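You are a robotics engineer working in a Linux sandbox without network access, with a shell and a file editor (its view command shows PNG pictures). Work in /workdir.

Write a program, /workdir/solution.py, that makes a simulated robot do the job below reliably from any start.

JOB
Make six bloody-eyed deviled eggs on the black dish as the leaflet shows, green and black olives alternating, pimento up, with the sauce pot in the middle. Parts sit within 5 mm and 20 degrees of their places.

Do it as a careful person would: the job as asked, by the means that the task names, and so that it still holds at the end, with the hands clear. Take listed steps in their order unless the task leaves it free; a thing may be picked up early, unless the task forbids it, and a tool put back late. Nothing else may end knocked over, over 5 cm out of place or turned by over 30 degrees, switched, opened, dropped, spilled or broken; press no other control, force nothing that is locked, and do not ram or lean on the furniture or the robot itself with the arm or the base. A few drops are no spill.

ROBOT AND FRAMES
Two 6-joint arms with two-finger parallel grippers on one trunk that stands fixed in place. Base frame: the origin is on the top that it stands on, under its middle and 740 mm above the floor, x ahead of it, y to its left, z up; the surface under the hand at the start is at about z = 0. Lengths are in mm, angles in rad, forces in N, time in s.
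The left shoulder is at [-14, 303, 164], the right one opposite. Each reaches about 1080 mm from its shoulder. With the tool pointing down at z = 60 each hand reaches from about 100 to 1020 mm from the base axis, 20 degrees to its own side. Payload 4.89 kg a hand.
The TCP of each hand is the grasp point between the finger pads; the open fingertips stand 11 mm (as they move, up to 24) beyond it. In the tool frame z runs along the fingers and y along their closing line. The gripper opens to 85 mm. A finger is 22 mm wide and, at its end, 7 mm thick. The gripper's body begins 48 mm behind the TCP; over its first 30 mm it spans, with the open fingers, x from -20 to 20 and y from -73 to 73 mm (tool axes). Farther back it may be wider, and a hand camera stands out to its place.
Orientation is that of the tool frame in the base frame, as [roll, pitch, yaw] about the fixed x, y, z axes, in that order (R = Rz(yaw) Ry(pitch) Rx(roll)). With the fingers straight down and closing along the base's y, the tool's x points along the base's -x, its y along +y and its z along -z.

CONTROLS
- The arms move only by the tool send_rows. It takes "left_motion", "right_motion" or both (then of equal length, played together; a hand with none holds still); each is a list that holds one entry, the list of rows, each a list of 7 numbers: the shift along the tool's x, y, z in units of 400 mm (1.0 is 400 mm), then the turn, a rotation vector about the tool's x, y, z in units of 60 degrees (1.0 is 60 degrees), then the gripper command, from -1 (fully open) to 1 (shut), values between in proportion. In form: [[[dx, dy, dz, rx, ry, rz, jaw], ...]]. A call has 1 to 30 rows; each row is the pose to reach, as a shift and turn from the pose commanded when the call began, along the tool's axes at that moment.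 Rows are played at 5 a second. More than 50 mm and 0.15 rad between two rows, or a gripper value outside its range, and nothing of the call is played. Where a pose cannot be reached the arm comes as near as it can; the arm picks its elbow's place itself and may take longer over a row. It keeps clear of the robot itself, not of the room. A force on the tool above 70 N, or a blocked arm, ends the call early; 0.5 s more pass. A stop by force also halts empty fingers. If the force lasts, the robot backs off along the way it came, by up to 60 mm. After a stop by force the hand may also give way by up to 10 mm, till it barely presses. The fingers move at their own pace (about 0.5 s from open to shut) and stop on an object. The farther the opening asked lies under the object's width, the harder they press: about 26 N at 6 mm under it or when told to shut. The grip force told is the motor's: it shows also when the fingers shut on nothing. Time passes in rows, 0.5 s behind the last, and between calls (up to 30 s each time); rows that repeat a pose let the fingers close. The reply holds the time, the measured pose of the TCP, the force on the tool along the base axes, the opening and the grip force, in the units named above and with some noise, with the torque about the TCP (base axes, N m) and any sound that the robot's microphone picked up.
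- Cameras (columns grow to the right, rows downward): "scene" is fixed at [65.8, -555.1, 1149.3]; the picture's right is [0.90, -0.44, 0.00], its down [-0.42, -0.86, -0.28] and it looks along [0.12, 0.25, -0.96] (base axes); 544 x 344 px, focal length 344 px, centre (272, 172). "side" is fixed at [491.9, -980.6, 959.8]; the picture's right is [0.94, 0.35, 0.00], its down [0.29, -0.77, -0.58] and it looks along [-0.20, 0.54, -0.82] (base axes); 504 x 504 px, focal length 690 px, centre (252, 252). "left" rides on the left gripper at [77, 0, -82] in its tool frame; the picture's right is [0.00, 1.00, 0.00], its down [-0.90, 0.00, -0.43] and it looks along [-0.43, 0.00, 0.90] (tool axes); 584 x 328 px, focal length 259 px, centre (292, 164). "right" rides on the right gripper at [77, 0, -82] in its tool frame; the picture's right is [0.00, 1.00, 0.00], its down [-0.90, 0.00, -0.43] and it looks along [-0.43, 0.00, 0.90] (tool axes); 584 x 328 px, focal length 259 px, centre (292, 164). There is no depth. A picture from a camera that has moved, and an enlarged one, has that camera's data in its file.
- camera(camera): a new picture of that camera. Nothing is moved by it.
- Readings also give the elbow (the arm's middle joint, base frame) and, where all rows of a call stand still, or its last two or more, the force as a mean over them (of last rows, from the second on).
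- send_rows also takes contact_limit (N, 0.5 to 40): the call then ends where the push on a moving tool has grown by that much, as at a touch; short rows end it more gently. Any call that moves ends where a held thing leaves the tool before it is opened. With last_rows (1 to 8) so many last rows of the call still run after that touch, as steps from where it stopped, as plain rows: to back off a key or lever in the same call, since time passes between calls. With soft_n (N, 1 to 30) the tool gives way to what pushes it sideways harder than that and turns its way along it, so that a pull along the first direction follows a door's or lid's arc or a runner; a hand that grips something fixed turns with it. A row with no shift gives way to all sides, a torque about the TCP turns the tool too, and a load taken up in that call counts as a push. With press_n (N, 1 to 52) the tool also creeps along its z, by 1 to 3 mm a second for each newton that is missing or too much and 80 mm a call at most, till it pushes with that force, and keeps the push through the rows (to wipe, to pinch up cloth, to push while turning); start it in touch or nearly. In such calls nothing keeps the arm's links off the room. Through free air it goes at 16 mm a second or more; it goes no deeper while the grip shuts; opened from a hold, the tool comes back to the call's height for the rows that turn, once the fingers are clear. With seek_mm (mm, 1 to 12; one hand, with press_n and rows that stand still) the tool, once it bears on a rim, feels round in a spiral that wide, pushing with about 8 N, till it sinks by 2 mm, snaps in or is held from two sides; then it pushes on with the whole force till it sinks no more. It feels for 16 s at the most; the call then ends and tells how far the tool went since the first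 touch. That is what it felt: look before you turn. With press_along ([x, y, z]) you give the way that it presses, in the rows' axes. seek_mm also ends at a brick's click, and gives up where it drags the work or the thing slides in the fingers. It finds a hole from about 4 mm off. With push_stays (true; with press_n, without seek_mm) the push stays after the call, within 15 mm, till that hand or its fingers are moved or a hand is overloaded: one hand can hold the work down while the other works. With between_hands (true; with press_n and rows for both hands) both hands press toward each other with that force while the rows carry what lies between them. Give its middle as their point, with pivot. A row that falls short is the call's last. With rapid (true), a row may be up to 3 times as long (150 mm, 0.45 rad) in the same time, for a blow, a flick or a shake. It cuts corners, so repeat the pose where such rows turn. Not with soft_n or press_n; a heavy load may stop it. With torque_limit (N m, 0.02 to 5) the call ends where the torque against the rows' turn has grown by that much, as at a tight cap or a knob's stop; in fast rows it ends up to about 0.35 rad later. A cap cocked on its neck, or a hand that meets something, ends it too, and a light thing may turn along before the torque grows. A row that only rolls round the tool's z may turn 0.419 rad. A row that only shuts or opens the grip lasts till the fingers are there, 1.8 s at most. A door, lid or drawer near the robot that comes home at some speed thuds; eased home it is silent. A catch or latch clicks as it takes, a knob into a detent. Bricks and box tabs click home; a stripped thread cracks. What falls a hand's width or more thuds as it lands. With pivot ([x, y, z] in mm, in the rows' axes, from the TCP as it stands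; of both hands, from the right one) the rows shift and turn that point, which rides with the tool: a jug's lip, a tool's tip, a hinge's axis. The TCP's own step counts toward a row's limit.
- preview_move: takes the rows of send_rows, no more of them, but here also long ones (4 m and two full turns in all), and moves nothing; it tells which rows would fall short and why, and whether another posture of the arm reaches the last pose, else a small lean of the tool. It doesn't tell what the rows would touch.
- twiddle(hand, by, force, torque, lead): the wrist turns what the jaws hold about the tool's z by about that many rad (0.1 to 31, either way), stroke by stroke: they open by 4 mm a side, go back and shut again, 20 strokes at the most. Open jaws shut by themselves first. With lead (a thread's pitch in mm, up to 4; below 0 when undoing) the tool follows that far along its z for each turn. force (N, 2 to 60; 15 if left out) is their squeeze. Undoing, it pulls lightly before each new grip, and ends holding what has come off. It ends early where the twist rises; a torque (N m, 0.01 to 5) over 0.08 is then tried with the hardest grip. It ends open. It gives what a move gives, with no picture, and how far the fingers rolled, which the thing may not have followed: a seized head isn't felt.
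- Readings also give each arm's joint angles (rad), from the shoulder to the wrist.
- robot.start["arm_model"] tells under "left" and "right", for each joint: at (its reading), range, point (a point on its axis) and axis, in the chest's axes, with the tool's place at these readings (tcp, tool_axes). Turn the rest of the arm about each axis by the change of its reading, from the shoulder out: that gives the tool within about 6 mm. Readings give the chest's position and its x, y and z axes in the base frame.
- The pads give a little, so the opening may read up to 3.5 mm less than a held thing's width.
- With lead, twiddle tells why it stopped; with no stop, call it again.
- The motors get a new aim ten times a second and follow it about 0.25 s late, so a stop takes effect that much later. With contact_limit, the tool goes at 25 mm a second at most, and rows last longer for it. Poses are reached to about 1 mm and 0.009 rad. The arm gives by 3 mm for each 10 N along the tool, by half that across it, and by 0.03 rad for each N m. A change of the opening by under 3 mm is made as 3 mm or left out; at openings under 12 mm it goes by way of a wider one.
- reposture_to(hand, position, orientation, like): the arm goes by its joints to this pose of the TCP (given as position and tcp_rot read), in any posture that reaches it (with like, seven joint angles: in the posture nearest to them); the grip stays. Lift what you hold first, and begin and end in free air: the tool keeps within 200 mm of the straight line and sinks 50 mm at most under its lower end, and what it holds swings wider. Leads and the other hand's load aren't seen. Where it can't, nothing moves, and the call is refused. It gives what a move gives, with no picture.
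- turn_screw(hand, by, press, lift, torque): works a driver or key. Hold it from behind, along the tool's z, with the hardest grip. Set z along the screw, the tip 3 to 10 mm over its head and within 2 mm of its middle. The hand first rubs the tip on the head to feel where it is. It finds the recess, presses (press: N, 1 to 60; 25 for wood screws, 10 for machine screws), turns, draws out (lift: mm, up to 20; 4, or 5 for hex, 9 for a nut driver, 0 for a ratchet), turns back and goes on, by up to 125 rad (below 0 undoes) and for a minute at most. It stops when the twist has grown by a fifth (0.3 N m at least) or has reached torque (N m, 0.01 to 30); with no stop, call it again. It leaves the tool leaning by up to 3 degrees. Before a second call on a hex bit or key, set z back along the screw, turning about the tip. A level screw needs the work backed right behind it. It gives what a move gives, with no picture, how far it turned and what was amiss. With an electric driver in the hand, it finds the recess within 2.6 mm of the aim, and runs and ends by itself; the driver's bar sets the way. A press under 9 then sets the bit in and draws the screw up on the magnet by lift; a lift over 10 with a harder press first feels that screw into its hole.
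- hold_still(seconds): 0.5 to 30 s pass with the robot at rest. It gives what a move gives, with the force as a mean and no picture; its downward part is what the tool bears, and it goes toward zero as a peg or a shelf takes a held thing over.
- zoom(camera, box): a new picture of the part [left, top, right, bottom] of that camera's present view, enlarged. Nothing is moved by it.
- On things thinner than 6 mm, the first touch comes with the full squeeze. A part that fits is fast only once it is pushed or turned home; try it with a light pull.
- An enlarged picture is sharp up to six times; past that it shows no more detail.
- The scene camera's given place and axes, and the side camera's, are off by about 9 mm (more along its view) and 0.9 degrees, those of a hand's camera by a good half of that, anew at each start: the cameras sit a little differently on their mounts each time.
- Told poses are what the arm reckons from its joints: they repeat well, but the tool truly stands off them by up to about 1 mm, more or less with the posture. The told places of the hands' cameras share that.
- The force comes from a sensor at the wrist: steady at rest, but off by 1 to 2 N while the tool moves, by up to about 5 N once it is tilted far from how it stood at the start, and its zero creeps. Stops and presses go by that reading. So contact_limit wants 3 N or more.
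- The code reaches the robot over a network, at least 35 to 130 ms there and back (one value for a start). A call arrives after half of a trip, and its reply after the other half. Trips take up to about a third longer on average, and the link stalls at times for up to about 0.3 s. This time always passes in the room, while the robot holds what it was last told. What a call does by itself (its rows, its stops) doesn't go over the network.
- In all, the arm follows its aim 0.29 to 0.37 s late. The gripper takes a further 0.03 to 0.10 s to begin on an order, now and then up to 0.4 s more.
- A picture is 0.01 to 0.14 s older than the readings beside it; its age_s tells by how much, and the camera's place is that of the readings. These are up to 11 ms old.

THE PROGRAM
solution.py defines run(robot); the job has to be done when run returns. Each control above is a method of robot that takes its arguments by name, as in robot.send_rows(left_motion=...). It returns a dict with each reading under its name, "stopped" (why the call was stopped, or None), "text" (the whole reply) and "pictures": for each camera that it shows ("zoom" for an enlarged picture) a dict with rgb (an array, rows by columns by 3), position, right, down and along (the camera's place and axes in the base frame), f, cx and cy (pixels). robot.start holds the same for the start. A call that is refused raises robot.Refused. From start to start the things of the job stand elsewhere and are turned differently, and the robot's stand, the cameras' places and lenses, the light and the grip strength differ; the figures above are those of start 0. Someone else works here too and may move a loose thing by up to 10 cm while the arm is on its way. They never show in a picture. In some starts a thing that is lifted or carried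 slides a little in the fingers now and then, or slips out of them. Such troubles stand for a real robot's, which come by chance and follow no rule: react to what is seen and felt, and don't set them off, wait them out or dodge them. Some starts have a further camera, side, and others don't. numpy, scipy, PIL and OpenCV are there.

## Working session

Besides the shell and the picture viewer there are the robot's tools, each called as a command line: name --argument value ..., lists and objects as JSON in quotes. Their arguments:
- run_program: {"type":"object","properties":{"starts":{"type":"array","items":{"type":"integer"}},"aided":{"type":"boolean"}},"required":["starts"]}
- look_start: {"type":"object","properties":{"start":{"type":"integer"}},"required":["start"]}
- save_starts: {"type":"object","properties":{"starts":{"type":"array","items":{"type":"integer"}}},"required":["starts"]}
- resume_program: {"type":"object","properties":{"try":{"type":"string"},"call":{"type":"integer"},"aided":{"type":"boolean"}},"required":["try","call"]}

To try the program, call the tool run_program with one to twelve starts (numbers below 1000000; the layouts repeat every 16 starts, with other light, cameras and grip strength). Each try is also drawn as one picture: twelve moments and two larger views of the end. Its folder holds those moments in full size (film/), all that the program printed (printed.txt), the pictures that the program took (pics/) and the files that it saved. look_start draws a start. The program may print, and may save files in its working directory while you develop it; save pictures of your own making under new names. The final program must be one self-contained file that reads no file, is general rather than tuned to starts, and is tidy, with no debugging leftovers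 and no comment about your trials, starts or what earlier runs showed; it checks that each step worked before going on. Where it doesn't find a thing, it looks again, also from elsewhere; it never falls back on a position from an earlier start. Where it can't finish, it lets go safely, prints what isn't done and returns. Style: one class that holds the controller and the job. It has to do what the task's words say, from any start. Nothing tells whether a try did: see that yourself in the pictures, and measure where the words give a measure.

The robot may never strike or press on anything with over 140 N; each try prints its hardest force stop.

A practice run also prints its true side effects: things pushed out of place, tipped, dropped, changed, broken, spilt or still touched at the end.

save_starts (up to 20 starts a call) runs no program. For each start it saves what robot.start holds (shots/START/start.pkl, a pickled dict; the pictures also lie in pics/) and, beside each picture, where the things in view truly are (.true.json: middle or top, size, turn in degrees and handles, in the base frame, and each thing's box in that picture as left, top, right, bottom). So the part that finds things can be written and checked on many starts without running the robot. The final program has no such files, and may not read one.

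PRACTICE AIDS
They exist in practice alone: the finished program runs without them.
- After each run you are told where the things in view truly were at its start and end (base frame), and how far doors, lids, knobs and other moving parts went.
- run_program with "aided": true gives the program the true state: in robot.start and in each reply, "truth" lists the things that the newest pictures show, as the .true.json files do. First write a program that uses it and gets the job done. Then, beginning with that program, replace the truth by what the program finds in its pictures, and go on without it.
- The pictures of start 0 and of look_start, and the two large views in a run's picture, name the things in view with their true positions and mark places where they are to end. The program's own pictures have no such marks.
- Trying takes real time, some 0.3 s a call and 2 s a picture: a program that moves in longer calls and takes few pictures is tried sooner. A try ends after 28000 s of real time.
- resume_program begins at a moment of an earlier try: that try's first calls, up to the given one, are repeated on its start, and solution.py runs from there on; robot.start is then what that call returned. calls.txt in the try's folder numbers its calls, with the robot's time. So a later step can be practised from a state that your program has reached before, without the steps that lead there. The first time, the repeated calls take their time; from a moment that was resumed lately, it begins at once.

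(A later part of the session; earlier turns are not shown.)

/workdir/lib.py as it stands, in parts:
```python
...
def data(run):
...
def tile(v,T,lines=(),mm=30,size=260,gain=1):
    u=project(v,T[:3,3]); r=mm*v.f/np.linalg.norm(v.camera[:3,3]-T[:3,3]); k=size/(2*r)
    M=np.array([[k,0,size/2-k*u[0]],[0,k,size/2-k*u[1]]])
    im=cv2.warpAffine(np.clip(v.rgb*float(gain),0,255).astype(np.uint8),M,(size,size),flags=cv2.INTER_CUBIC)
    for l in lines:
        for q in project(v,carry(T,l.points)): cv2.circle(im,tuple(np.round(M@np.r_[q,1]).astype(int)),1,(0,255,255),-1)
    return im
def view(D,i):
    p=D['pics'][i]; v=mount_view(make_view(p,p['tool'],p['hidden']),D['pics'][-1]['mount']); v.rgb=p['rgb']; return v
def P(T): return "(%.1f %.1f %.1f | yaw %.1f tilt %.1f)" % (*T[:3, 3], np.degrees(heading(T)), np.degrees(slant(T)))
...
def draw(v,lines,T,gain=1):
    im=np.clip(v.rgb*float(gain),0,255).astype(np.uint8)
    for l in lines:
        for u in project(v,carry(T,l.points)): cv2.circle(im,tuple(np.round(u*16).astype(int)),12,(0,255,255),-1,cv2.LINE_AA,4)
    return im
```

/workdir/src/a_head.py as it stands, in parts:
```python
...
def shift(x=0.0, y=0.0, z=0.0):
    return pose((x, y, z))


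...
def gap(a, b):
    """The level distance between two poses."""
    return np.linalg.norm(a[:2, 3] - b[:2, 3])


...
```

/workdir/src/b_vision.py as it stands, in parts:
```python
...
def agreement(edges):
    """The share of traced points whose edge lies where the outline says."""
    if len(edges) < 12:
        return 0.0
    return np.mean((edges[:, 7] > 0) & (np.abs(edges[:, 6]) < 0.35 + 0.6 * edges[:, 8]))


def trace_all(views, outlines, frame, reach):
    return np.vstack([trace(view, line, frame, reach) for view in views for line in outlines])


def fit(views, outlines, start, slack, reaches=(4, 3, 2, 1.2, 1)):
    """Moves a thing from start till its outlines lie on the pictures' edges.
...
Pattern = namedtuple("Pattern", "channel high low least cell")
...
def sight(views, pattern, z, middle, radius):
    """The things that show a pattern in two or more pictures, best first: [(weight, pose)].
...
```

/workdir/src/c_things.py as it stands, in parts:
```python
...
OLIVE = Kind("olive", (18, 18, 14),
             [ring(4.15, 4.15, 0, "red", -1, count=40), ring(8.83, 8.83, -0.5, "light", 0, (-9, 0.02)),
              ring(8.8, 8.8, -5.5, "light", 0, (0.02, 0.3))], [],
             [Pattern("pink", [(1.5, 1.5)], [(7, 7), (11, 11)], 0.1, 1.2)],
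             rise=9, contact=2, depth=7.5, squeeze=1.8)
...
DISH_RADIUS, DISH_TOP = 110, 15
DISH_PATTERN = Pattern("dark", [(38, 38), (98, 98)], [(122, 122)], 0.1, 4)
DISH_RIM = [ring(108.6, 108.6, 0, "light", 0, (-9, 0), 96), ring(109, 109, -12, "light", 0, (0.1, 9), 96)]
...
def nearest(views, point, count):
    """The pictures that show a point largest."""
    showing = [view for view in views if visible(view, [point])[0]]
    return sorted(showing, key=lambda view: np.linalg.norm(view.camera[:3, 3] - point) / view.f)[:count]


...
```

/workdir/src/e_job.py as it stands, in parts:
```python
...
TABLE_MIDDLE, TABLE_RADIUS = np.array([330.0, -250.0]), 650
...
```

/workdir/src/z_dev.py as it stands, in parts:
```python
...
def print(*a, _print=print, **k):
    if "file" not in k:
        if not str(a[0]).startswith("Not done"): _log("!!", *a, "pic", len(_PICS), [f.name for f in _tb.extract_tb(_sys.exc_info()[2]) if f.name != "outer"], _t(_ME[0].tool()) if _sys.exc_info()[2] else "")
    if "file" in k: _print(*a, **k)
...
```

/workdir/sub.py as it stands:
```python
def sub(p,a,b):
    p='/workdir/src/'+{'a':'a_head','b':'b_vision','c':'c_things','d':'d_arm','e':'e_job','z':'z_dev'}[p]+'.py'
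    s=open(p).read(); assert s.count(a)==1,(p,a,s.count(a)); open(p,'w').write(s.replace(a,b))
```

```bash
cd /workdir; ls runs/022_start6 runs/022_start6/film; cut -c1-220 runs/022_start6/log.txt | (head -60; echo ...; tail -120)
```

```text
runs/022_start6:
calls.txt
data.pkl
film
film.png
log.txt
pics
pics.pkl
printed.txt
solution.py

runs/022_start6/film:
00_0s.png
01_50s.png
02_104s.png
03_188s.png
04_320s.png
05_487s.png
06_667s.png
07_969s.png
08_1139s.png
09_1409s.png
10_1646s.png
11_2024s.png
[107.0] mount 105 [-0.79 -4.15 -0.14 -0.26 -0.17 -0.14] miss 0.22
[107.0] mount 109 [-0.68 -4.37 -0.24 -0.3  -0.17 -0.14] miss 0.25
[125.9] !! Setback: the dish is not to be seen pic 38 ['make', 'take_stock', 'find_dish'] (292.4 -233.7 161.0 | yaw 102 tilt 26)
[231.0] mount 105 [-0.84 -4.39  0.14 -0.28 -0.16 -0.13] miss 0.24
[231.0] mount 102 [-0.76 -4.41  0.04 -0.29 -0.18 -0.13] miss 0.24
[249.3] dish (263.2 -366.9 14.7 | yaw 27 tilt 0.0) 0.87 [([264.0, -367.0, 8.0], -92.0)]
[249.3]    loose egg half  (336.6 -50.6 27.6 | yaw -6 tilt 0.0) 0.27   TRUE err [ 0.6 -0.6 -1.4] yaw 13.0 tilt 0 dyed 
[249.3]    loose egg half  (436.4 -80.8 27.7 | yaw 123 tilt 0.0) 0.28   TRUE err [ 0.4 -0.8 -1.3] yaw -36.0 tilt 0 dyed 
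[249.3]    loose egg half  (425.3 -166.0 27.6 | yaw 44 tilt 0.0) 0.28   TRUE ?
[249.3]    loose egg half  (90.1 -153.4 19.0 | yaw 7 tilt 0.0) 0.32   TRUE err [ 0.1 -0.4 -1. ] yaw -144.0 tilt 0 dyed 
[249.3]    loose egg half  (220.7 -56.1 26.7 | yaw 44 tilt 0.0) 0.28   TRUE err [-0.3 -0.1 -2.3] yaw 18.0 tilt 0 dyed 
[249.3]    loose egg half  (220.7 -154.4 27.9 | yaw 76 tilt 0.0) 0.29   TRUE err [-0.3 -0.4 -1.1] yaw -83.0 tilt 0 dyed 
[249.3]    loose yolk  (245.8 -658.5 25.6 | yaw 0 tilt 0.0) 1.06   TRUE ?
[249.3]    loose yolk  (246.0 -596.4 26.2 | yaw -0 tilt 0.0) 1.08   TRUE err [-1.  -0.4  0.2] yaw -90.0 tilt 0 yolk 
[249.3]    loose yolk  (246.2 -534.4 25.8 | yaw 0 tilt 0.0) 1.05   TRUE err [-0.8 -0.4 -0.2] yaw -90.0 tilt 0 yolk 
[249.3]    loose yolk  (188.0 -596.4 26.1 | yaw -0 tilt 0.0) 0.98   TRUE err [-1.  -0.4  0.1] yaw -90.0 tilt 0 yolk 
[249.3]    loose yolk  (188.0 -534.3 25.7 | yaw 0 tilt 0.0) 1.10   TRUE err [-1.  -0.3 -0.3] yaw -90.0 tilt 0 yolk 
[249.3]    loose yolk  (187.7 -658.4 25.6 | yaw -0 tilt 0.0) 0.95   TRUE err [-1.3 -0.4 -0.4] yaw -90.0 tilt 0 yolk 
[249.3]    loose olive green (294.3 -540.7 17.2 | yaw 0 tilt 0.0) 0.91   TRUE err [-0.7 -0.7 -0.8] yaw -90.0 tilt 0 green
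[249.3]    loose olive green (340.0 -652.8 17.4 | yaw -0 tilt 0.0) 0.97   TRUE err [-1.  -0.8 -0.6] yaw -90.0 tilt 0 green
[249.3]    loose olive green (340.0 -596.6 17.0 | yaw 0 tilt 0.0) 0.82   TRUE err [-1.  -0.6 -1. ] yaw -90.0 tilt 0 green
[249.3]    loose olive black (293.9 -652.6 16.9 | yaw -0 tilt 0.0) 0.34   TRUE err [-1.1 -0.6 -1.1] yaw -90.0 tilt 0 black
[249.3]    loose olive black (293.9 -596.4 17.1 | yaw -0 tilt 0.0) 0.28   TRUE err [-1.1 -0.4 -0.9] yaw -90.0 tilt 0 black
[249.3]    loose olive black (340.3 -540.7 16.9 | yaw 0 tilt 0.0) 0.29   TRUE ?
[249.3]    loose sauce pot  (417.8 -581.2 37.2 | yaw 0 tilt 0.0) 0.55 
[249.3] cloud 18355 wall 650 cpu 92
[285.9] examine egg half  (220.7 -154.0 28.2 | yaw 97 tilt 0.0) 0.94   TRUE err [-0.3  0.  -0.8] yaw -83.0 tilt 0 dyed  pic 77
[285.9]   grip (220.2 -149.4 42.4 | yaw 97 tilt 33) w 42.0 cost 1.15 33.0 0
[293.2]   squeeze 39.4 41.1 5.2 last fit 0.92
[297.8]   hold 0.83 [ 0.65  0.31  0.41 -0.47  0.53 -0.07]   TRUE err [ 0.  -0.6 -0.8] yaw -153.0 tilt 0 dyed  pic 79
[297.8]   seat (202.8 -398.9 27.8 | yaw -152 tilt 0.0) ['0.83', '0.77'] dish (262.9 -367.1 14.8 | yaw 28 tilt 0.0)
[303.0]   lower short 0.7  (208.0 -396.1 41.6 | yaw 29 tilt 32) 41.1 5.7
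[312.9] examine egg half  (203.2 -398.7 27.6 | yaw 28 tilt 0.0) 0.74   TRUE err [ 0.2  0.3 -0.4] yaw -152.0 tilt 0 dyed  pic 85
[312.9]   DONE 0.74 (-0.5 -0.0 -0.2 | yaw -180 tilt 0.0)   TRUE err [ 0.2  0.3 -0.4] yaw -152.0 tilt 0 dyed  pic 85
[324.6] examine egg half  (90.1 -153.2 19.7 | yaw 35 tilt 0.0) 0.87   TRUE err [ 0.1 -0.2 -0.3] yaw -144.0 tilt 0 dyed  pic 89
[324.6]   grip (89.6 -151.8 32.2 | yaw 110 tilt 26) w 54.2 cost 2.96 26.0 0
[337.7]     jaw 51.6 52.2 1.5
[340.8]     jaw 50.8 52.2 2.4
[343.8]     jaw 50.2 52.2 2.7
[346.6]   squeeze 49.7 51.4 5.4 last fit 0.85
[351.0]   hold 0.89 [ 0.45  0.51  1.06  1.57 -0.04 -1.82]   TRUE err [-0.  -0.3 -0.6] yaw 151.0 tilt 0 dyed  pic 91
[351.0]   seat (205.7 -330.6 27.9 | yaw 148 tilt 0.0) ['0.89', '0.84'] dish (263.2 -366.9 14.9 | yaw 28 tilt 0.0)
[356.3]   lower short 1.0  (208.8 -329.8 41.3 | yaw 40 tilt 26) 51.4 5.4
[359.2]   DONE 0.80 (-1.1 0.1 0.2 | yaw -180 tilt 0.7)   TRUE err [-0.2 -0.3  0.1] yaw 149.0 tilt 0 dyed  pic 93
[367.3]   lose_sight (218.1 -60.4 22.2 | yaw 12 tilt 0.0) 0.08   TRUE ? pic 97
[367.3] !! Setback: the egg half is not where it was pic 97 ['make', 'fill', 'examine', 'lose_sight'] (238.1 27.4 81.8 | yaw 32 tilt 26)
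[377.1] searched (220.7 -56.1 26.7 | yaw 44 tilt 180) missing [0, 0, 0, 0] last [('egg half', '', '(267.9 -82.5 28.4 | yaw 19 tilt 0.0)')] pic 101
[384.8] examine egg half  (267.9 -82.3 27.8 | yaw 22 tilt 0.0) 0.90   TRUE err [-0.1 -0.3 -1.2] yaw 22.0 tilt 0 dyed  pic 105
[384.8]   grip (268.0 -82.4 39.7 | yaw 112 tilt 18) w 55.0 cost 0.93 18.0 0
[394.0]   squeeze 52.4 54.4 3.9 last fit 0.90
[399.9]   hold 0.85 [ 0.49  0.13  0.02  0.44 -0.   -0.31]   TRUE err [ 0.1 -0.4 -1. ] yaw -92.0 tilt 1 dyed  pic 107
[399.9]   seat (260.4 -434.9 27.9 | yaw -92 tilt 0.0) ['0.85', '0.80'] dish (263.2 -366.9 14.9 | yaw 28 tilt 0.0)
[405.1]   lower short 0.7  (260.7 -435.8 40.0 | yaw -3 tilt 18) 54.4 3.2
[407.9]   DONE 0.83 (1.1 -0.5 0.8 | yaw -1 tilt 0.5)   TRUE err [-1.1  0.   0.7] yaw -93.0 tilt 0 dyed  pic 109
[417.2] examine egg half  (436.2 -80.5 28.3 | yaw 145 tilt 0.0) 0.97   TRUE err [ 0.2 -0.5 -0.7] yaw -36.0 tilt 0 dyed  pic 113
[417.2]   grip (436.1 -80.4 41.5 | yaw 145 tilt 9) w 42.0 cost 0.31 9.0 0
[426.8]   squeeze 39.4 41.1 4.1 last fit 0.95
[431.5]   hold 0.90 [ 0.34  0.49  0.23 -0.73  0.51  0.8 ]   TRUE err [-0.3 -0.   0.1] yaw -93.0 tilt 1 dyed  pic 115
[431.5]   seat (266.2 -299.0 28.0 | yaw 88 tilt 0.0) ['0.90', '0.86'] dish (263.3 -367.0 15.0 | yaw 28 tilt 0.0)
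[436.6]   lower short 0.5  (266.7 -298.2 41.7 | yaw 88 tilt 8) 41.1 3.6
...
[593.6]   grip (246.3 -596.1 37.7 | yaw -60 tilt 0) w 29.0 cost 0.00 0.0 0
[603.5]   squeeze 26.6 28.1 5.0 last fit 0.90
[608.6]   hold 0.83 [ 0.17  0.58  0.41  0.6   0.13 -0.  ]   TRUE err [-0.5  0.2 -0.1] yaw -17.0 tilt 1 yolk  pic 163
[608.6]   seat (265.7 -298.8 42.2 | yaw 88 tilt 0.0) ['0.70', '0.76'] dish (262.6 -366.6 15.2 | yaw 28 tilt 0.0)
[613.9]   lower short 0.9  (266.0 -300.0 53.5 | yaw 13 tilt 1) 28.1 4.7
[616.7]   DONE 0.96 (-0.2 -0.9 -0.4 | yaw -15 tilt 0.6)   TRUE err [-0.8  0.  -0.2] yaw -17.0 tilt 1 yolk  pic 165
[624.5] examine yolk  (188.1 -658.3 25.9 | yaw -0 tilt 0.0) 0.91   TRUE err [-0.9 -0.3 -0.1] yaw -90.0 tilt 0 yolk  pic 169
[624.5]   grip (188.1 -658.3 37.2 | yaw -45 tilt 0) w 29.0 cost 0.00 0.0 0
[633.1]     jaw 26.6 28.1 3.0
[636.3]   squeeze 26.2 28.1 4.6 last fit 0.91
[641.4]   hold 0.83 [ 0.44 -0.12  0.06 -0.43  0.4   0.  ]   TRUE err [-0.6 -0.4 -0.1] yaw -48.0 tilt 0 yolk  pic 171
[641.4]   seat (320.9 -403.9 42.2 | yaw -32 tilt 0.0) ['0.73', '0.76'] dish (262.9 -367.2 15.2 | yaw 28 tilt 0.0)
[646.5]   lower short 1.0  (320.4 -404.1 54.2 | yaw -2 tilt 1) 28.1 4.8
[649.3]   DONE 0.95 (0.9 0.2 0.5 | yaw 75 tilt 3.1)   TRUE err [-1.3  0.   0.7] yaw -48.0 tilt 4 yolk  pic 173
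[656.3] examine yolk  (246.0 -658.4 25.8 | yaw 0 tilt 0.0) 0.90   TRUE ? pic 177
[656.3]   grip (246.0 -658.4 37.0 | yaw -75 tilt 0) w 29.0 cost 0.00 0.0 0
[665.1]   squeeze 26.6 27.8 3.9 last fit 0.90
[670.4]   hold 0.81 [-0.49  0.18  0.31 -0.3  -1.74  0.02]   TRUE ? pic 179
[670.4]   seat (324.1 -335.4 42.2 | yaw 27 tilt 0.0) ['0.72', '0.72'] dish (263.5 -366.6 15.2 | yaw 27 tilt 0.0)
[675.7]   lower short 0.9  (323.8 -336.0 53.7 | yaw 13 tilt 2) 27.8 3.1
[678.5]   DONE 0.95 (-0.4 -0.3 -0.5 | yaw 60 tilt 0.7)   TRUE ? pic 181
[685.1] examine olive green (294.4 -540.3 17.1 | yaw 0 tilt 0.0) 0.88   TRUE err [-0.6 -0.3 -0.9] yaw -90.0 tilt 0 green pic 185
[685.1]   grip (296.4 -540.3 35.7 | yaw 0 tilt 18) w 18.0 cost 0.63 18.0 0
[692.3]     jaw 16.2 17.8 3.2
[695.9]   squeeze 15.8 17.8 5.3 last fit 0.91
[700.6]   hold 0.94 [-0.38  0.32 -0.64  0.01  0.21  0.  ]   TRUE err [-0.1  0.2 -0.7] yaw -12.0 tilt 0 green pic 187
[700.6]   seat (206.4 -331.0 51.2 | yaw 148 tilt 0.0) ['0.66', '0.91'] dish (262.9 -367.0 15.2 | yaw 28 tilt 0.0)
[705.7]   lower short 1.0  (206.4 -330.9 69.9 | yaw 73 tilt 18) 17.8 5.2
[708.3]   DONE 0.98 (-0.6 0.9 0.3 | yaw -75 tilt 4.5)   TRUE err [-0.5 -1.4  0.5] yaw -12.0 tilt 1 green pic 189
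[715.9] examine olive green (340.2 -596.4 17.2 | yaw 0 tilt 0.0) 0.90   TRUE err [-0.8 -0.4 -0.8] yaw -90.0 tilt 0 green pic 193
[715.9]   grip (340.2 -594.4 35.9 | yaw 90 tilt 18) w 18.0 cost 0.63 18.0 0
[724.3]   squeeze 16.2 17.8 4.3 last fit 0.92
[729.8]   hold 0.94 [ 0.26 -0.15 -0.13 -0.18  0.87 -0.05]   TRUE err [-0.1 -0.8 -0.6] yaw 162.0 tilt 0 green pic 195
[729.8]   seat (260.2 -436.2 51.3 | yaw -92 tilt 0.0) ['0.67', '0.92'] dish (263.3 -367.5 15.3 | yaw 28 tilt 0.0)
[735.0]   lower short 0.5  (262.1 -436.8 69.5 | yaw -17 tilt 17) 17.8 3.9
[737.9]   DONE 0.90 (0.8 -0.5 0.0 | yaw -15 tilt 0.3)   TRUE err [-1.1 -0.2  0.3] yaw 162.0 tilt 0 green pic 197
[744.5] examine olive green (340.0 -652.5 17.3 | yaw -0 tilt 0.0) 0.95   TRUE err [-1.  -0.5 -0.7] yaw -90.0 tilt 0 green pic 201
[744.5]   grip (340.0 -652.5 33.7 | yaw -45 tilt 0) w 18.0 cost 0.00 0.0 0
[752.1]     jaw 16.2 17.0 2.6
[755.4]   squeeze 15.6 17.0 4.6 last fit 0.96
[760.6]   hold 1.00 [-0.06 -0.18  0.03 -0.31  0.61 -0.  ]   TRUE err [ 0.5 -0.7 -1. ] yaw -32.0 tilt 0 green pic 203
[760.6]   seat (323.8 -336.0 51.3 | yaw 27 tilt 0.0) ['0.69', '0.91'] dish (263.3 -367.0 15.3 | yaw 27 tilt 0.0)
[765.9]   lower short 1.0  (324.2 -336.4 68.2 | yaw 13 tilt 1) 17.0 4.8
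[768.9]   DONE 0.96 (-0.8 -0.8 0.4 | yaw 30 tilt 0.7)   TRUE err [-0.7 -0.7  0.7] yaw -32.0 tilt 0 green pic 205
[775.8] examine olive black (296.1 -596.7 18.0 | yaw 4 tilt 26.5) 0.71   TRUE err [-2.   0.1  0.7] yaw -90.0 tilt 0 black pic 209
[775.8]   grip (300.8 -605.4 35.3 | yaw -119 tilt 37) w 18.0 cost 1.15 33.0 0
[787.8]     jaw 16.2 16.3 1.5
[790.8]   squeeze 15.4 17.0 4.9 last fit 0.62
[798.8]   hold 0.82 [  0.32  -1.87   0.85   1.67 -15.8    1.48]   TRUE err [ 2.9 -2.9  0.9] yaw 39.0 tilt 27 black pic 211
[798.8]   seat (203.0 -398.5 51.3 | yaw -153 tilt 0.0) ['0.62', '0.93'] dish (262.9 -367.3 15.3 | yaw 27 tilt 0.0)
[804.1]   lower short 1.3  (215.8 -394.0 68.7 | yaw 13 tilt 48) 17.0 5.6
[813.1] examine olive black (206.5 -400.3 49.3 | yaw 141 tilt 50.0) 0.71   TRUE err [-0.6  0.1 -1.2] yaw 42.0 tilt 55 black pic 217
[813.1] !! Setback: the olive does not sit right pic 217 ['make', 'fill', 'confirm', 'book'] (243.0 -377.7 127.0 | yaw 9 tilt 12)
[820.9] examine olive black (206.5 -400.4 49.2 | yaw 161 tilt 50.0) 0.70   TRUE err [-0.6  0.  -1.3] yaw 42.0 tilt 55 black pic 221
[820.9]   grip (218.4 -403.2 64.9 | yaw 106 tilt 34) w 18.0 cost 1.15 33.0 0
[833.9]   squeeze 16.2 18.9 5.5 last fit 0.73
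[846.2]   hold 0.97 [ 0.76 -0.18  0.27 -0.46 -1.24 -0.29]   TRUE err [ 0.1 -1.   0.5] yaw -49.0 tilt 7 black pic 223
[846.2]   seat (202.6 -398.7 51.3 | yaw -153 tilt 0.0) ['0.55', '0.57'] dish (262.6 -367.4 15.3 | yaw 27 tilt 0.0)
[851.3]   lower short 0.5  (211.5 -396.9 71.0 | yaw 12 tilt 35) 18.1 5.9
[854.1]   DONE 0.91 (-0.9 -0.7 0.5 | yaw -135 tilt 0.2)   TRUE err [-0.4 -0.6  0.8] yaw -50.0 tilt 1 black pic 225
[861.3] examine olive black (340.4 -540.3 16.6 | yaw 0 tilt 0.0) 0.62   TRUE ? pic 229
[861.3]   grip (340.4 -540.3 32.9 | yaw -60 tilt 0) w 18.0 cost 0.00 0.0 0
[871.6]   squeeze 16.2 17.8 4.2 last fit 0.72
[876.1]   hold 1.00 [ 0.15  0.17 -0.34  0.16 -0.4   0.  ]   TRUE ? pic 231
[876.1]   seat (266.2 -299.0 51.3 | yaw 88 tilt 0.0) ['0.64', '0.92'] dish (262.7 -366.7 15.3 | yaw 28 tilt 0.0)
[881.1]   lower short 0.9  (266.1 -299.3 66.8 | yaw 13 tilt 1) 17.8 3.7
[883.9]   DONE 0.78 (-0.2 0.1 -0.0 | yaw -15 tilt 1.2)   TRUE ? pic 233
[891.2] examine olive black (295.5 -651.1 17.9 | yaw -12 tilt 24.0) 0.73   TRUE err [-1.8 -0.7  0.5] yaw -90.0 tilt 0 black pic 237
[891.2]   grip (301.0 -647.4 32.8 | yaw -22 tilt 24) w 18.0 cost 0.00 0.0 0
[900.0]   lower short 1.3 STOP (301.1 -646.9 34.6 | yaw -22 tilt 24) 29.2 0.2
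[901.5]   squeeze 16.2 18.9 6.8 last fit 0.69
[906.2]   hold 0.82 [ -1.    -0.85   2.59  -4.25 -16.22  -0.63]   TRUE err [ 0.4 -1.8 -1. ] yaw -68.0 tilt 22 black pic 239
[906.2]   seat (321.5 -403.8 51.3 | yaw -32 tilt 0.0) ['0.68', '0.91'] dish (263.0 -367.3 15.3 | yaw 28 tilt 0.0)
[911.7]   lower short 0.6  (326.1 -401.3 71.0 | yaw -2 tilt 17) 18.5 5.2
[914.5]   DONE 0.80 (0.3 2.5 0.0 | yaw 45 tilt 0.7)   TRUE err [ 0.  -0.7  0.3] yaw -73.0 tilt 4 black pic 241
[920.9] examine sauce pot  (419.0 -580.0 36.2 | yaw 0 tilt 0.0) 0.92  pic 245
[920.9]   grip (416.8 -579.4 41.8 | yaw -15 tilt 18) w 46.0 cost 0.63 18.0 0
[929.2]   squeeze 40.0 45.5 19.0 last fit 0.93
[930.8]   lose_hold (417.1 -579.1 86.8 | yaw -16 tilt 18) stopped in row 5 (right hand): the held thing left the tool; the commanded pose is now the measured one 40.3 0.0
[930.8] !! Setback: the sauce pot slipped out pic 246 ['make', 'fill', 'pick', 'move', 'follow', 'play', 'lose_hold'] (417.1 -579.1 86.8 | yaw -16 tilt 18)
[938.0] searched (417.1 -579.1 86.8 | yaw -16 tilt 18) missing [0, 0, 0, 1] last [] pic 250
[995.2] !! Setback: the dish is not to be seen pic 276 ['make', 'fill', 'take_stock', 'find_dish'] (237.6 125.0 344.8 | yaw 40 tilt 14)
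[1053.4] !! Setback: the dish is not to be seen pic 298 ['make', 'fill', 'take_stock', 'find_dish'] (261.4 204.4 345.2 | yaw 40 tilt 14)
[1126.5] dish (263.1 -367.0 14.7 | yaw 28 tilt 0.0) 0.58 [([264.0, -367.0, 8.0], -92.0)]
[1126.5] cloud 21276 wall 650 cpu 169
[1126.5] !! Setback: no sauce pot was at hand pic 328 ['make', 'fill'] (362.1 -405.9 176.0 | yaw 49 tilt 12)
[1193.6] dish (263.1 -367.1 14.8 | yaw 28 tilt 0.0) 0.57 [([264.0, -367.0, 8.0], -92.0)]
[1193.6] cloud 15999 wall 650 cpu 184
[1193.6] !! Setback: no sauce pot was at hand pic 350 ['make', 'fill'] (362.1 -407.4 180.2 | yaw 49 tilt 12)
[1271.5] dish (263.2 -367.0 14.9 | yaw -32 tilt 0.0) 0.58 [([264.0, -367.0, 8.0], -92.0)]
[1271.5] cloud 20113 wall 650 cpu 201
[1271.5] !! Setback: no sauce pot was at hand pic 378 ['make', 'fill'] (362.4 -405.3 176.9 | yaw 49 tilt 12)
[1349.7] dish (263.3 -366.9 15.1 | yaw -32 tilt 0.0) 0.58 [([264.0, -367.0, 8.0], -92.0)]
[1349.7] cloud 19299 wall 650 cpu 220
[1349.7] !! Setback: no sauce pot was at hand pic 408 ['make', 'fill'] (362.0 -406.8 179.0 | yaw 49 tilt 11)
[1399.3] !! Setback: the dish is not to be seen pic 422 ['make', 'fill', 'take_stock', 'find_dish'] (276.0 185.4 345.3 | yaw 40 tilt 14)
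[1466.7] dish (263.4 -366.8 15.1 | yaw -32 tilt 0.0) 0.57 [([264.0, -367.0, 8.0], -92.0)]
[1466.7] cloud 19365 wall 650 cpu 240
[1466.7] !! Setback: no sauce pot was at hand pic 450 ['make', 'fill'] (364.8 -294.0 163.4 | yaw 89 tilt 25)
[1552.1] dish (263.2 -367.0 15.1 | yaw -32 tilt 0.0) 0.59 [([264.0, -367.0, 8.0], -92.0)]
[1552.1] cloud 18011 wall 650 cpu 256
[1552.1] !! Setback: no sauce pot was at hand pic 480 ['make', 'fill'] (362.1 -406.9 177.5 | yaw 49 tilt 12)
[1613.7] !! Setback: the dish is not to be seen pic 502 ['make', 'fill', 'take_stock', 'find_dish'] (246.8 212.1 344.9 | yaw 40 tilt 14)
[1684.8] dish (263.1 -367.0 15.2 | yaw -32 tilt 0.0) 0.58 [([264.0, -367.0, 8.0], -92.0)]
[1684.8] cloud 20076 wall 650 cpu 271
[1684.8] !! Setback: no sauce pot was at hand pic 532 ['make', 'fill'] (361.8 -405.7 177.7 | yaw 49 tilt 11)
[1744.4] dish (263.3 -367.1 14.9 | yaw -32 tilt 0.0) 0.58 [([264.0, -367.0, 8.0], -92.0)]
[1744.4] cloud 16024 wall 650 cpu 284
[1744.4] !! Setback: no sauce pot was at hand pic 552 ['make', 'fill'] (362.4 -405.7 176.5 | yaw 49 tilt 12)
[1816.5] dish (263.6 -366.9 15.2 | yaw -32 tilt 0.0) 0.56 [([264.0, -367.0, 8.0], -92.0)]
[1816.5] cloud 18545 wall 650 cpu 302
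[1816.5] !! Setback: no sauce pot was at hand pic 580 ['make', 'fill'] (365.4 -294.2 165.1 | yaw 89 tilt 25)
[1895.7] dish (263.3 -366.9 14.9 | yaw -32 tilt 0.0) 0.57 [([264.0, -367.0, 8.0], -92.0)]
[1895.7] cloud 19182 wall 650 cpu 318
[1895.7] !! Setback: no sauce pot was at hand pic 610 ['make', 'fill'] (362.2 -406.5 177.2 | yaw 49 tilt 11)
[1945.2] !! Setback: the dish is not to be seen pic 626 ['make', 'fill', 'take_stock', 'find_dish'] (268.3 198.6 345.9 | yaw 40 tilt 14)
[2011.6] dish (263.3 -366.7 15.2 | yaw -32 tilt 0.0) 0.56 [([264.0, -367.0, 8.0], -92.0)]
[2011.6] cloud 19536 wall 650 cpu 338
[2011.6] !! Setback: no sauce pot was at hand pic 654 ['make', 'fill'] (364.7 -293.2 164.3 | yaw 89 tilt 26)
[2023.8] END cpu 338 rss 277
```

```bash
cd /workdir; cat > t_p.py <<'E'
from lib import *
D=data('022_start6')
ims=[D['pics'][i]['rgb'] for i in (243,245,246,247,248,249)]
ims=[cv2.resize(np.asarray(i,np.uint8),(584,328)) for i in ims]
from PIL import Image
Image.fromarray(np.vstack([np.hstack(ims[k:k+2]) for k in (0,2,4)])).save('view/a.png')
E
python t_p.py; cat runs/022_start6/printed.txt | tail -20
```

```text
placed 18 setbacks 20
```

View /workdir/view/a.png

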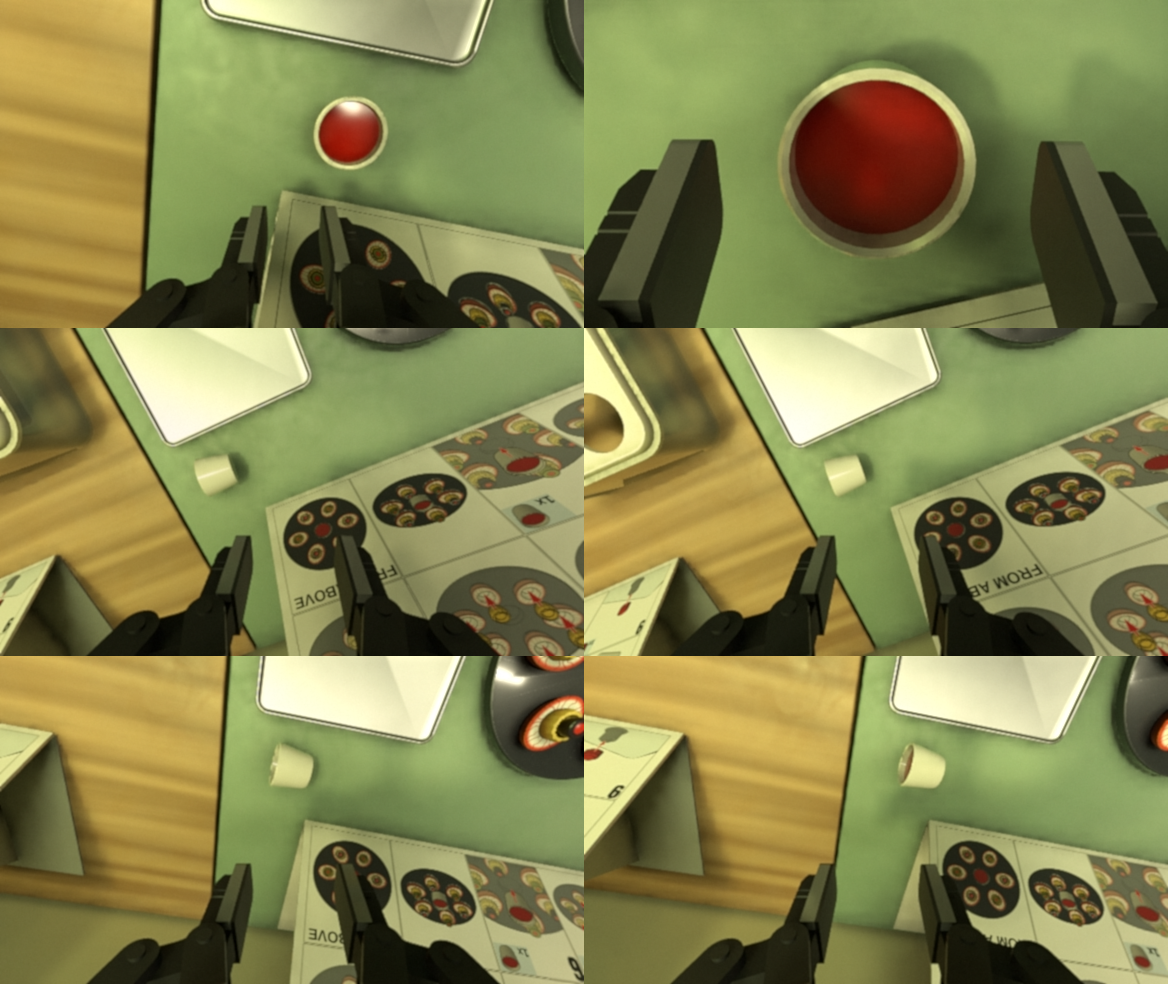

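View /workdir/runs/022_start6/film.png

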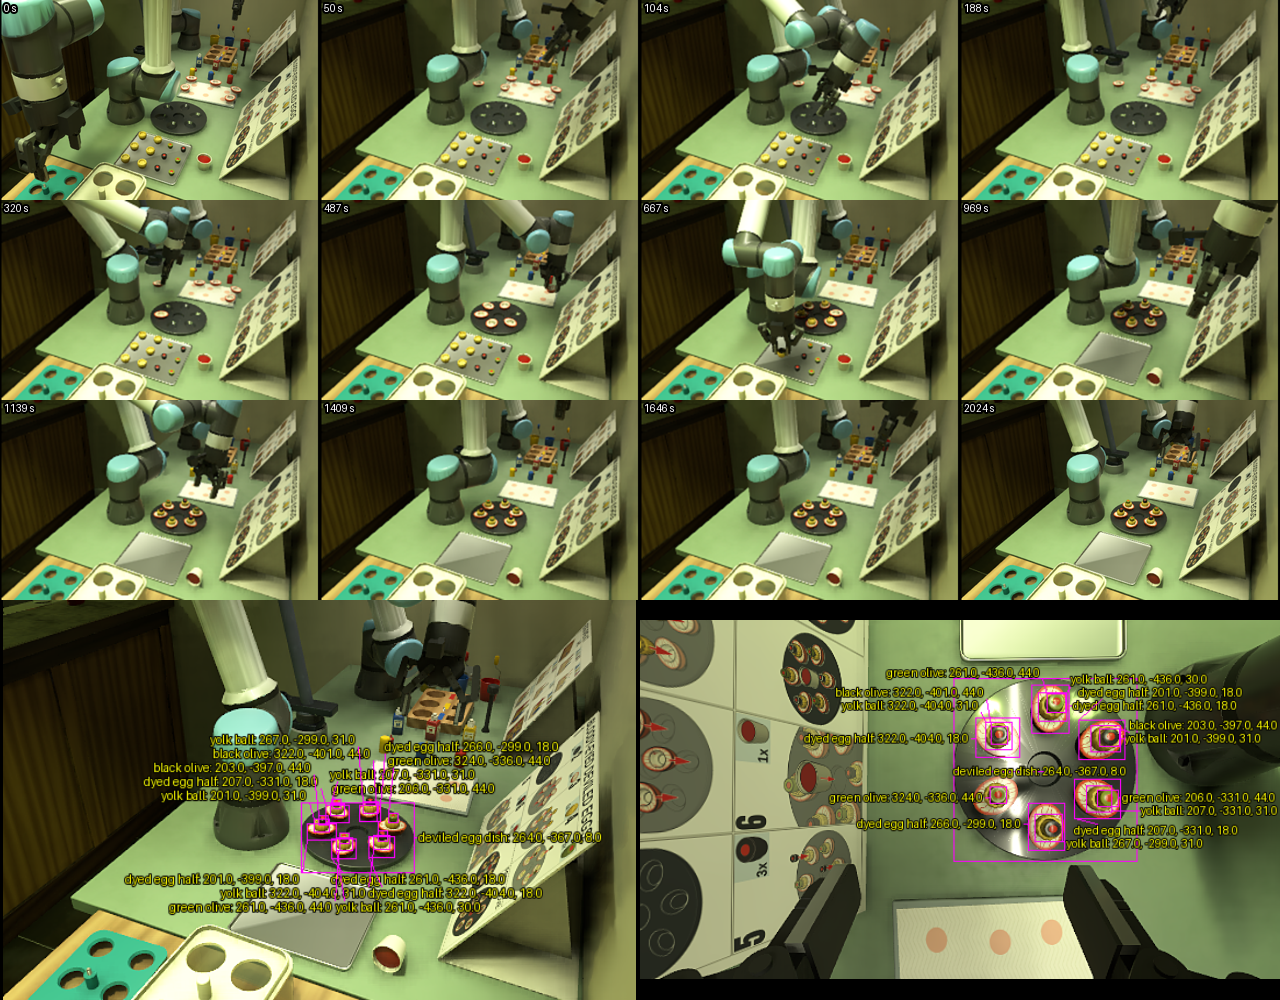

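```bash
cd /workdir; cat > t_p.py <<'E'
from lib import *
from PIL import Image
D=data('022_start6')
print([(i,p['by'][-1]) for i,p in enumerate(D['pics'][:45])][18:])
vs=[view(D,i) for i in range(0,34)]
S=sight(vs, DISH_PATTERN, DISH_TOP, TABLE_MIDDLE, TABLE_RADIUS)
for w,f in S: print(w,P(f))
close=[view(D,i) for i in range(34,38)]
frame=shift(*S[0][1][:2,3],DISH_TOP); slack=(8, 8, 1, 1e-3, 1e-3, 0.1)
frame,a=fit(nearest(vs, frame[:3, 3], 5), DISH_RIM, frame, slack, (16, 12, 8, 5, 3, 2)); print(P(frame),a)
frame,a=fit(close, DISH_RIM, frame, slack, (8, 5, 3, 2)); print(P(frame),a)
Image.fromarray(np.vstack([np.hstack([draw(v,DISH_RIM,frame) for v in close[k:k+2]]) for k in (0,2)])).save('view/a.png')
E
python t_p.py
```

```text
[(18, 'survey'), (19, 'survey'), (20, 'survey'), (21, 'survey'), (22, 'survey'), (23, 'survey'), (24, 'survey'), (25, 'survey'), (26, 'calibrate'), (27, 'calibrate'), (28, 'calibrate'), (29, 'calibrate'), (30, 'calibrate'), (31, 'calibrate'), (32, 'calibrate'), (33, 'calibrate'), (34, 'find_dish'), (35, 'find_dish'), (36, 'find_dish'), (37, 'find_dish'), (38, 'survey'), (39, 'survey'), (40, 'survey'), (41, 'survey'), (42, 'survey'), (43, 'survey'), (44, 'survey')]
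0.7093172 (259.5 -342.0 -33.7 | yaw 0.0 tilt 0.0)
(261.8 -354.9 16.2 | yaw -4.1 tilt 0.0) 0.15089514066496162
(263.6 -367.3 15.0 | yaw 7.5 tilt 0.0) 0.7729083665338645
```

View /workdir/view/a.png

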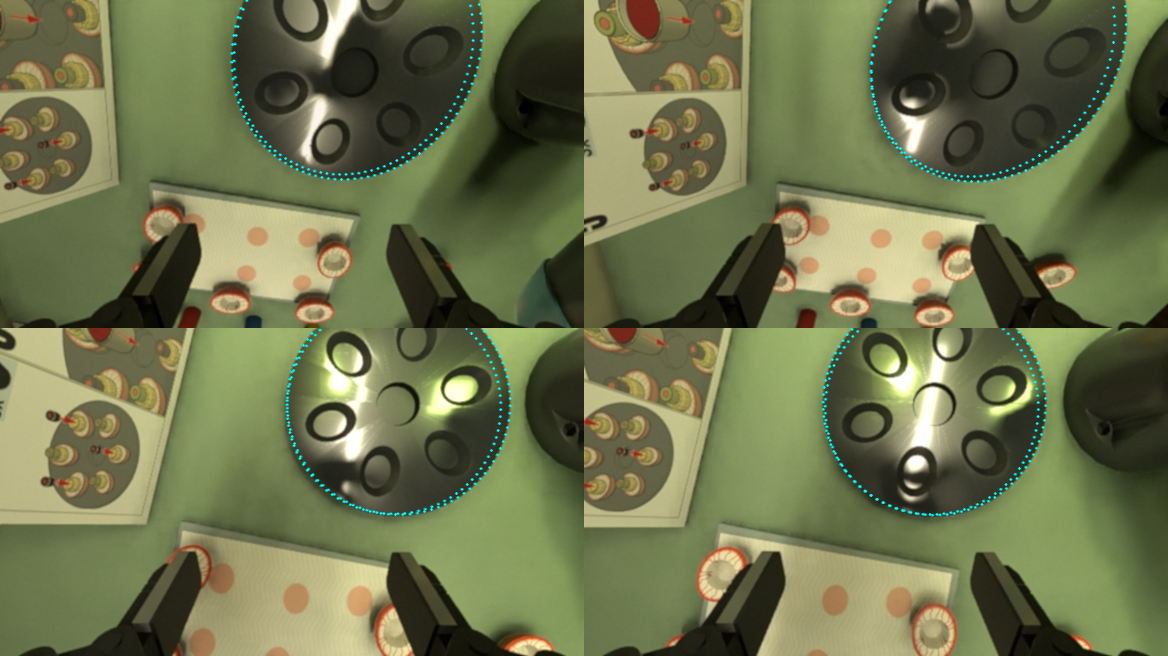

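```bash
cd /workdir; ls runs | tr '\n' ' '; du -sh runs; df -h /workdir | tail -1; cat > t_p.py <<'E'
from lib import *
import os
pats={'old':DISH_PATTERN,
 'rim':Pattern("dark", [(101, 101)], [(119, 119)], 0.1, 4),
 'rim2':Pattern("dark", [(85,85),(102, 102)], [(119, 119)], 0.1, 4),
 'rim3':Pattern("dark", [(103, 103)], [(117, 117)], 0.05, 3)}
seen=set()
for run in sorted(os.listdir('runs'))[::-1]:
    if not os.path.exists(f'runs/{run}/pics.pkl') or run.split('start')[1] in seen: continue
    D=data(run)
    if D.get('dish') is None: continue
    seen.add(run.split('start')[1])
    n=next(i for i,p in enumerate(D['pics']) if p['by'][-1]=='find_dish')
    vs=[view(D,i) for i in range(n)]
    out=[]
    for k,pt in pats.items():
        S=sight(vs, pt, DISH_TOP, TABLE_MIDDLE, TABLE_RADIUS)
        r=[i for i,(w,f) in enumerate(S) if gap(f,D['dish'])<40]
        oth=[w for i,(w,f) in enumerate(S) if i not in r]
        out.append('%s r%s w%.1f/%.1f d%.0f'%(k,r[0],S[r[0]][0],max(oth+[0]),gap(S[r[0]][1],D['dish'])) if r else k+' MISS')
    print(run,' | '.join(out),flush=True)
E
python t_p.py
```

```text
002_start11 003_start11 004_start11 005_start11 006_start1 007_start0 007_start1 007_start2 007_start3 007_start4 007_start5 007_start6 007_start7 008_start0 009_start0 010_start0 011_start0 012_start0 013_start0 013_start1 013_start10 013_start12 013_start15 013_start2 013_start3 013_start4 013_start5 013_start6 013_start7 013_start9 014_start0 014_start1 014_start2 015_start1 015_start12 015_start3 015_start4 015_start7 015_start9 016_start1 016_start4 017_start1 018_start10 018_start12 018_start2 018_start3 018_start7 018_start9 019_start9 020_start4 021_start4 022_start0 022_start13 022_start2 022_start6 022_start7 022_start8 022_start9 4.9G	runs
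/dev/vda        252G  6.3G   75G   8% /
022_start9 old r0 w2.1/0.0 d8 | rim r0 w3.7/0.0 d1 | rim2 r0 w3.6/0.0 d0 | rim3 r0 w3.8/0.0 d0
022_start8 old r0 w2.0/0.5 d3 | rim r0 w3.1/0.0 d0 | rim2 r0 w3.1/0.0 d1 | rim3 r0 w3.1/0.0 d1
022_start7 old r0 w5.0/0.5 d5 | rim r0 w7.7/0.0 d2 | rim2 r0 w6.8/0.0 d3 | rim3 r0 w7.4/0.0 d1
022_start6 old r0 w0.7/0.0 d25 | rim r0 w4.6/0.0 d2 | rim2 r0 w3.2/0.0 d1 | rim3 r0 w4.2/0.0 d0
022_start2 old r0 w4.0/0.3 d10 | rim r0 w5.9/0.0 d2 | rim2 r0 w5.1/0.0 d2 | rim3 r0 w6.1/0.0 d1
022_start13 old r0 w2.8/0.0 d8 | rim r0 w6.3/0.0 d2 | rim2 r0 w6.2/0.0 d2 | rim3 r0 w7.1/0.0 d1
022_start0 old r0 w4.8/0.0 d7 | rim r0 w7.4/0.0 d0 | rim2 r0 w6.6/0.0 d1 | rim3 r0 w6.2/0.0 d1
018_start3 old r0 w3.8/0.0 d9 | rim r0 w6.3/0.3 d2 | rim2 r0 w5.6/0.0 d2 | rim3 r0 w7.7/0.2 d1
018_start12 old r0 w4.1/0.0 d5 | rim r0 w6.5/0.0 d1 | rim2 r0 w6.4/0.0 d1 | rim3 r0 w6.3/0.0 d1
018_start10 old r0 w5.8/0.0 d7 | rim r0 w7.8/0.0 d3 | rim2 r0 w7.0/0.0 d2 | rim3 r0 w7.8/0.0 d1
016_start4 old r0 w2.7/0.0 d21 | rim r0 w6.2/0.0 d2 | rim2 r0 w6.8/0.0 d1 | rim3 r0 w6.2/0.0 d1
016_start1 old r0 w5.4/0.6 d3 | rim r0 w7.5/0.0 d2 | rim2 r0 w6.6/0.0 d1 | rim3 r0 w6.9/0.0 d0
```

```bash
cd /workdir; python - <<'E'
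from sub import sub
sub('c','Pattern("dark", [(38, 38), (98, 98)], [(122, 122)], 0.1, 4)','Pattern("dark", [(103, 103)], [(117, 117)], 0.05, 3)')
E
cat > t_p.py <<'E'
from lib import *
from PIL import Image
D=data('022_start6')
rows=[]
for first,g in ((205,shift(293.9,-596.4,17.1)),(233,shift(293.9,-652.6,17.)),(181,shift(294.3,-540.7,17.2))):
    vs=[view(D,i) for i in range(first,first+4)]
    f,a=fit(vs,OLIVE.rim,g,(6,6,6,1e-3,1e-3,.01)); print(P(f),a,[round(agreement(trace_all(vs,[l],f,1.5)),2) for l in OLIVE.rim])
    rows.append(np.hstack([tile(v,f,(),18,260,1.3) for v in vs]))
rows.append(np.hstack([tile(view(D,i),shift(206.5,-400.3,49.3),(),22,260,1.3) for i in range(213,217)]))
Image.fromarray(np.vstack(rows)).save('view/a.png')
E
python t_p.py
```

```text
(294.6 -596.3 16.2 | yaw 0.0 tilt 0.0) 0.6242038216560509 [np.float64(0.36), np.float64(0.92), np.float64(0.85)]
(294.1 -652.0 16.8 | yaw 0.0 tilt 0.0) 0.6190476190476191 [np.float64(0.28), np.float64(1.0), np.float64(0.9)]
(294.4 -540.3 17.1 | yaw 0.0 tilt 0.0) 0.8825396825396825 [np.float64(0.77), np.float64(1.0), np.float64(1.0)]
```

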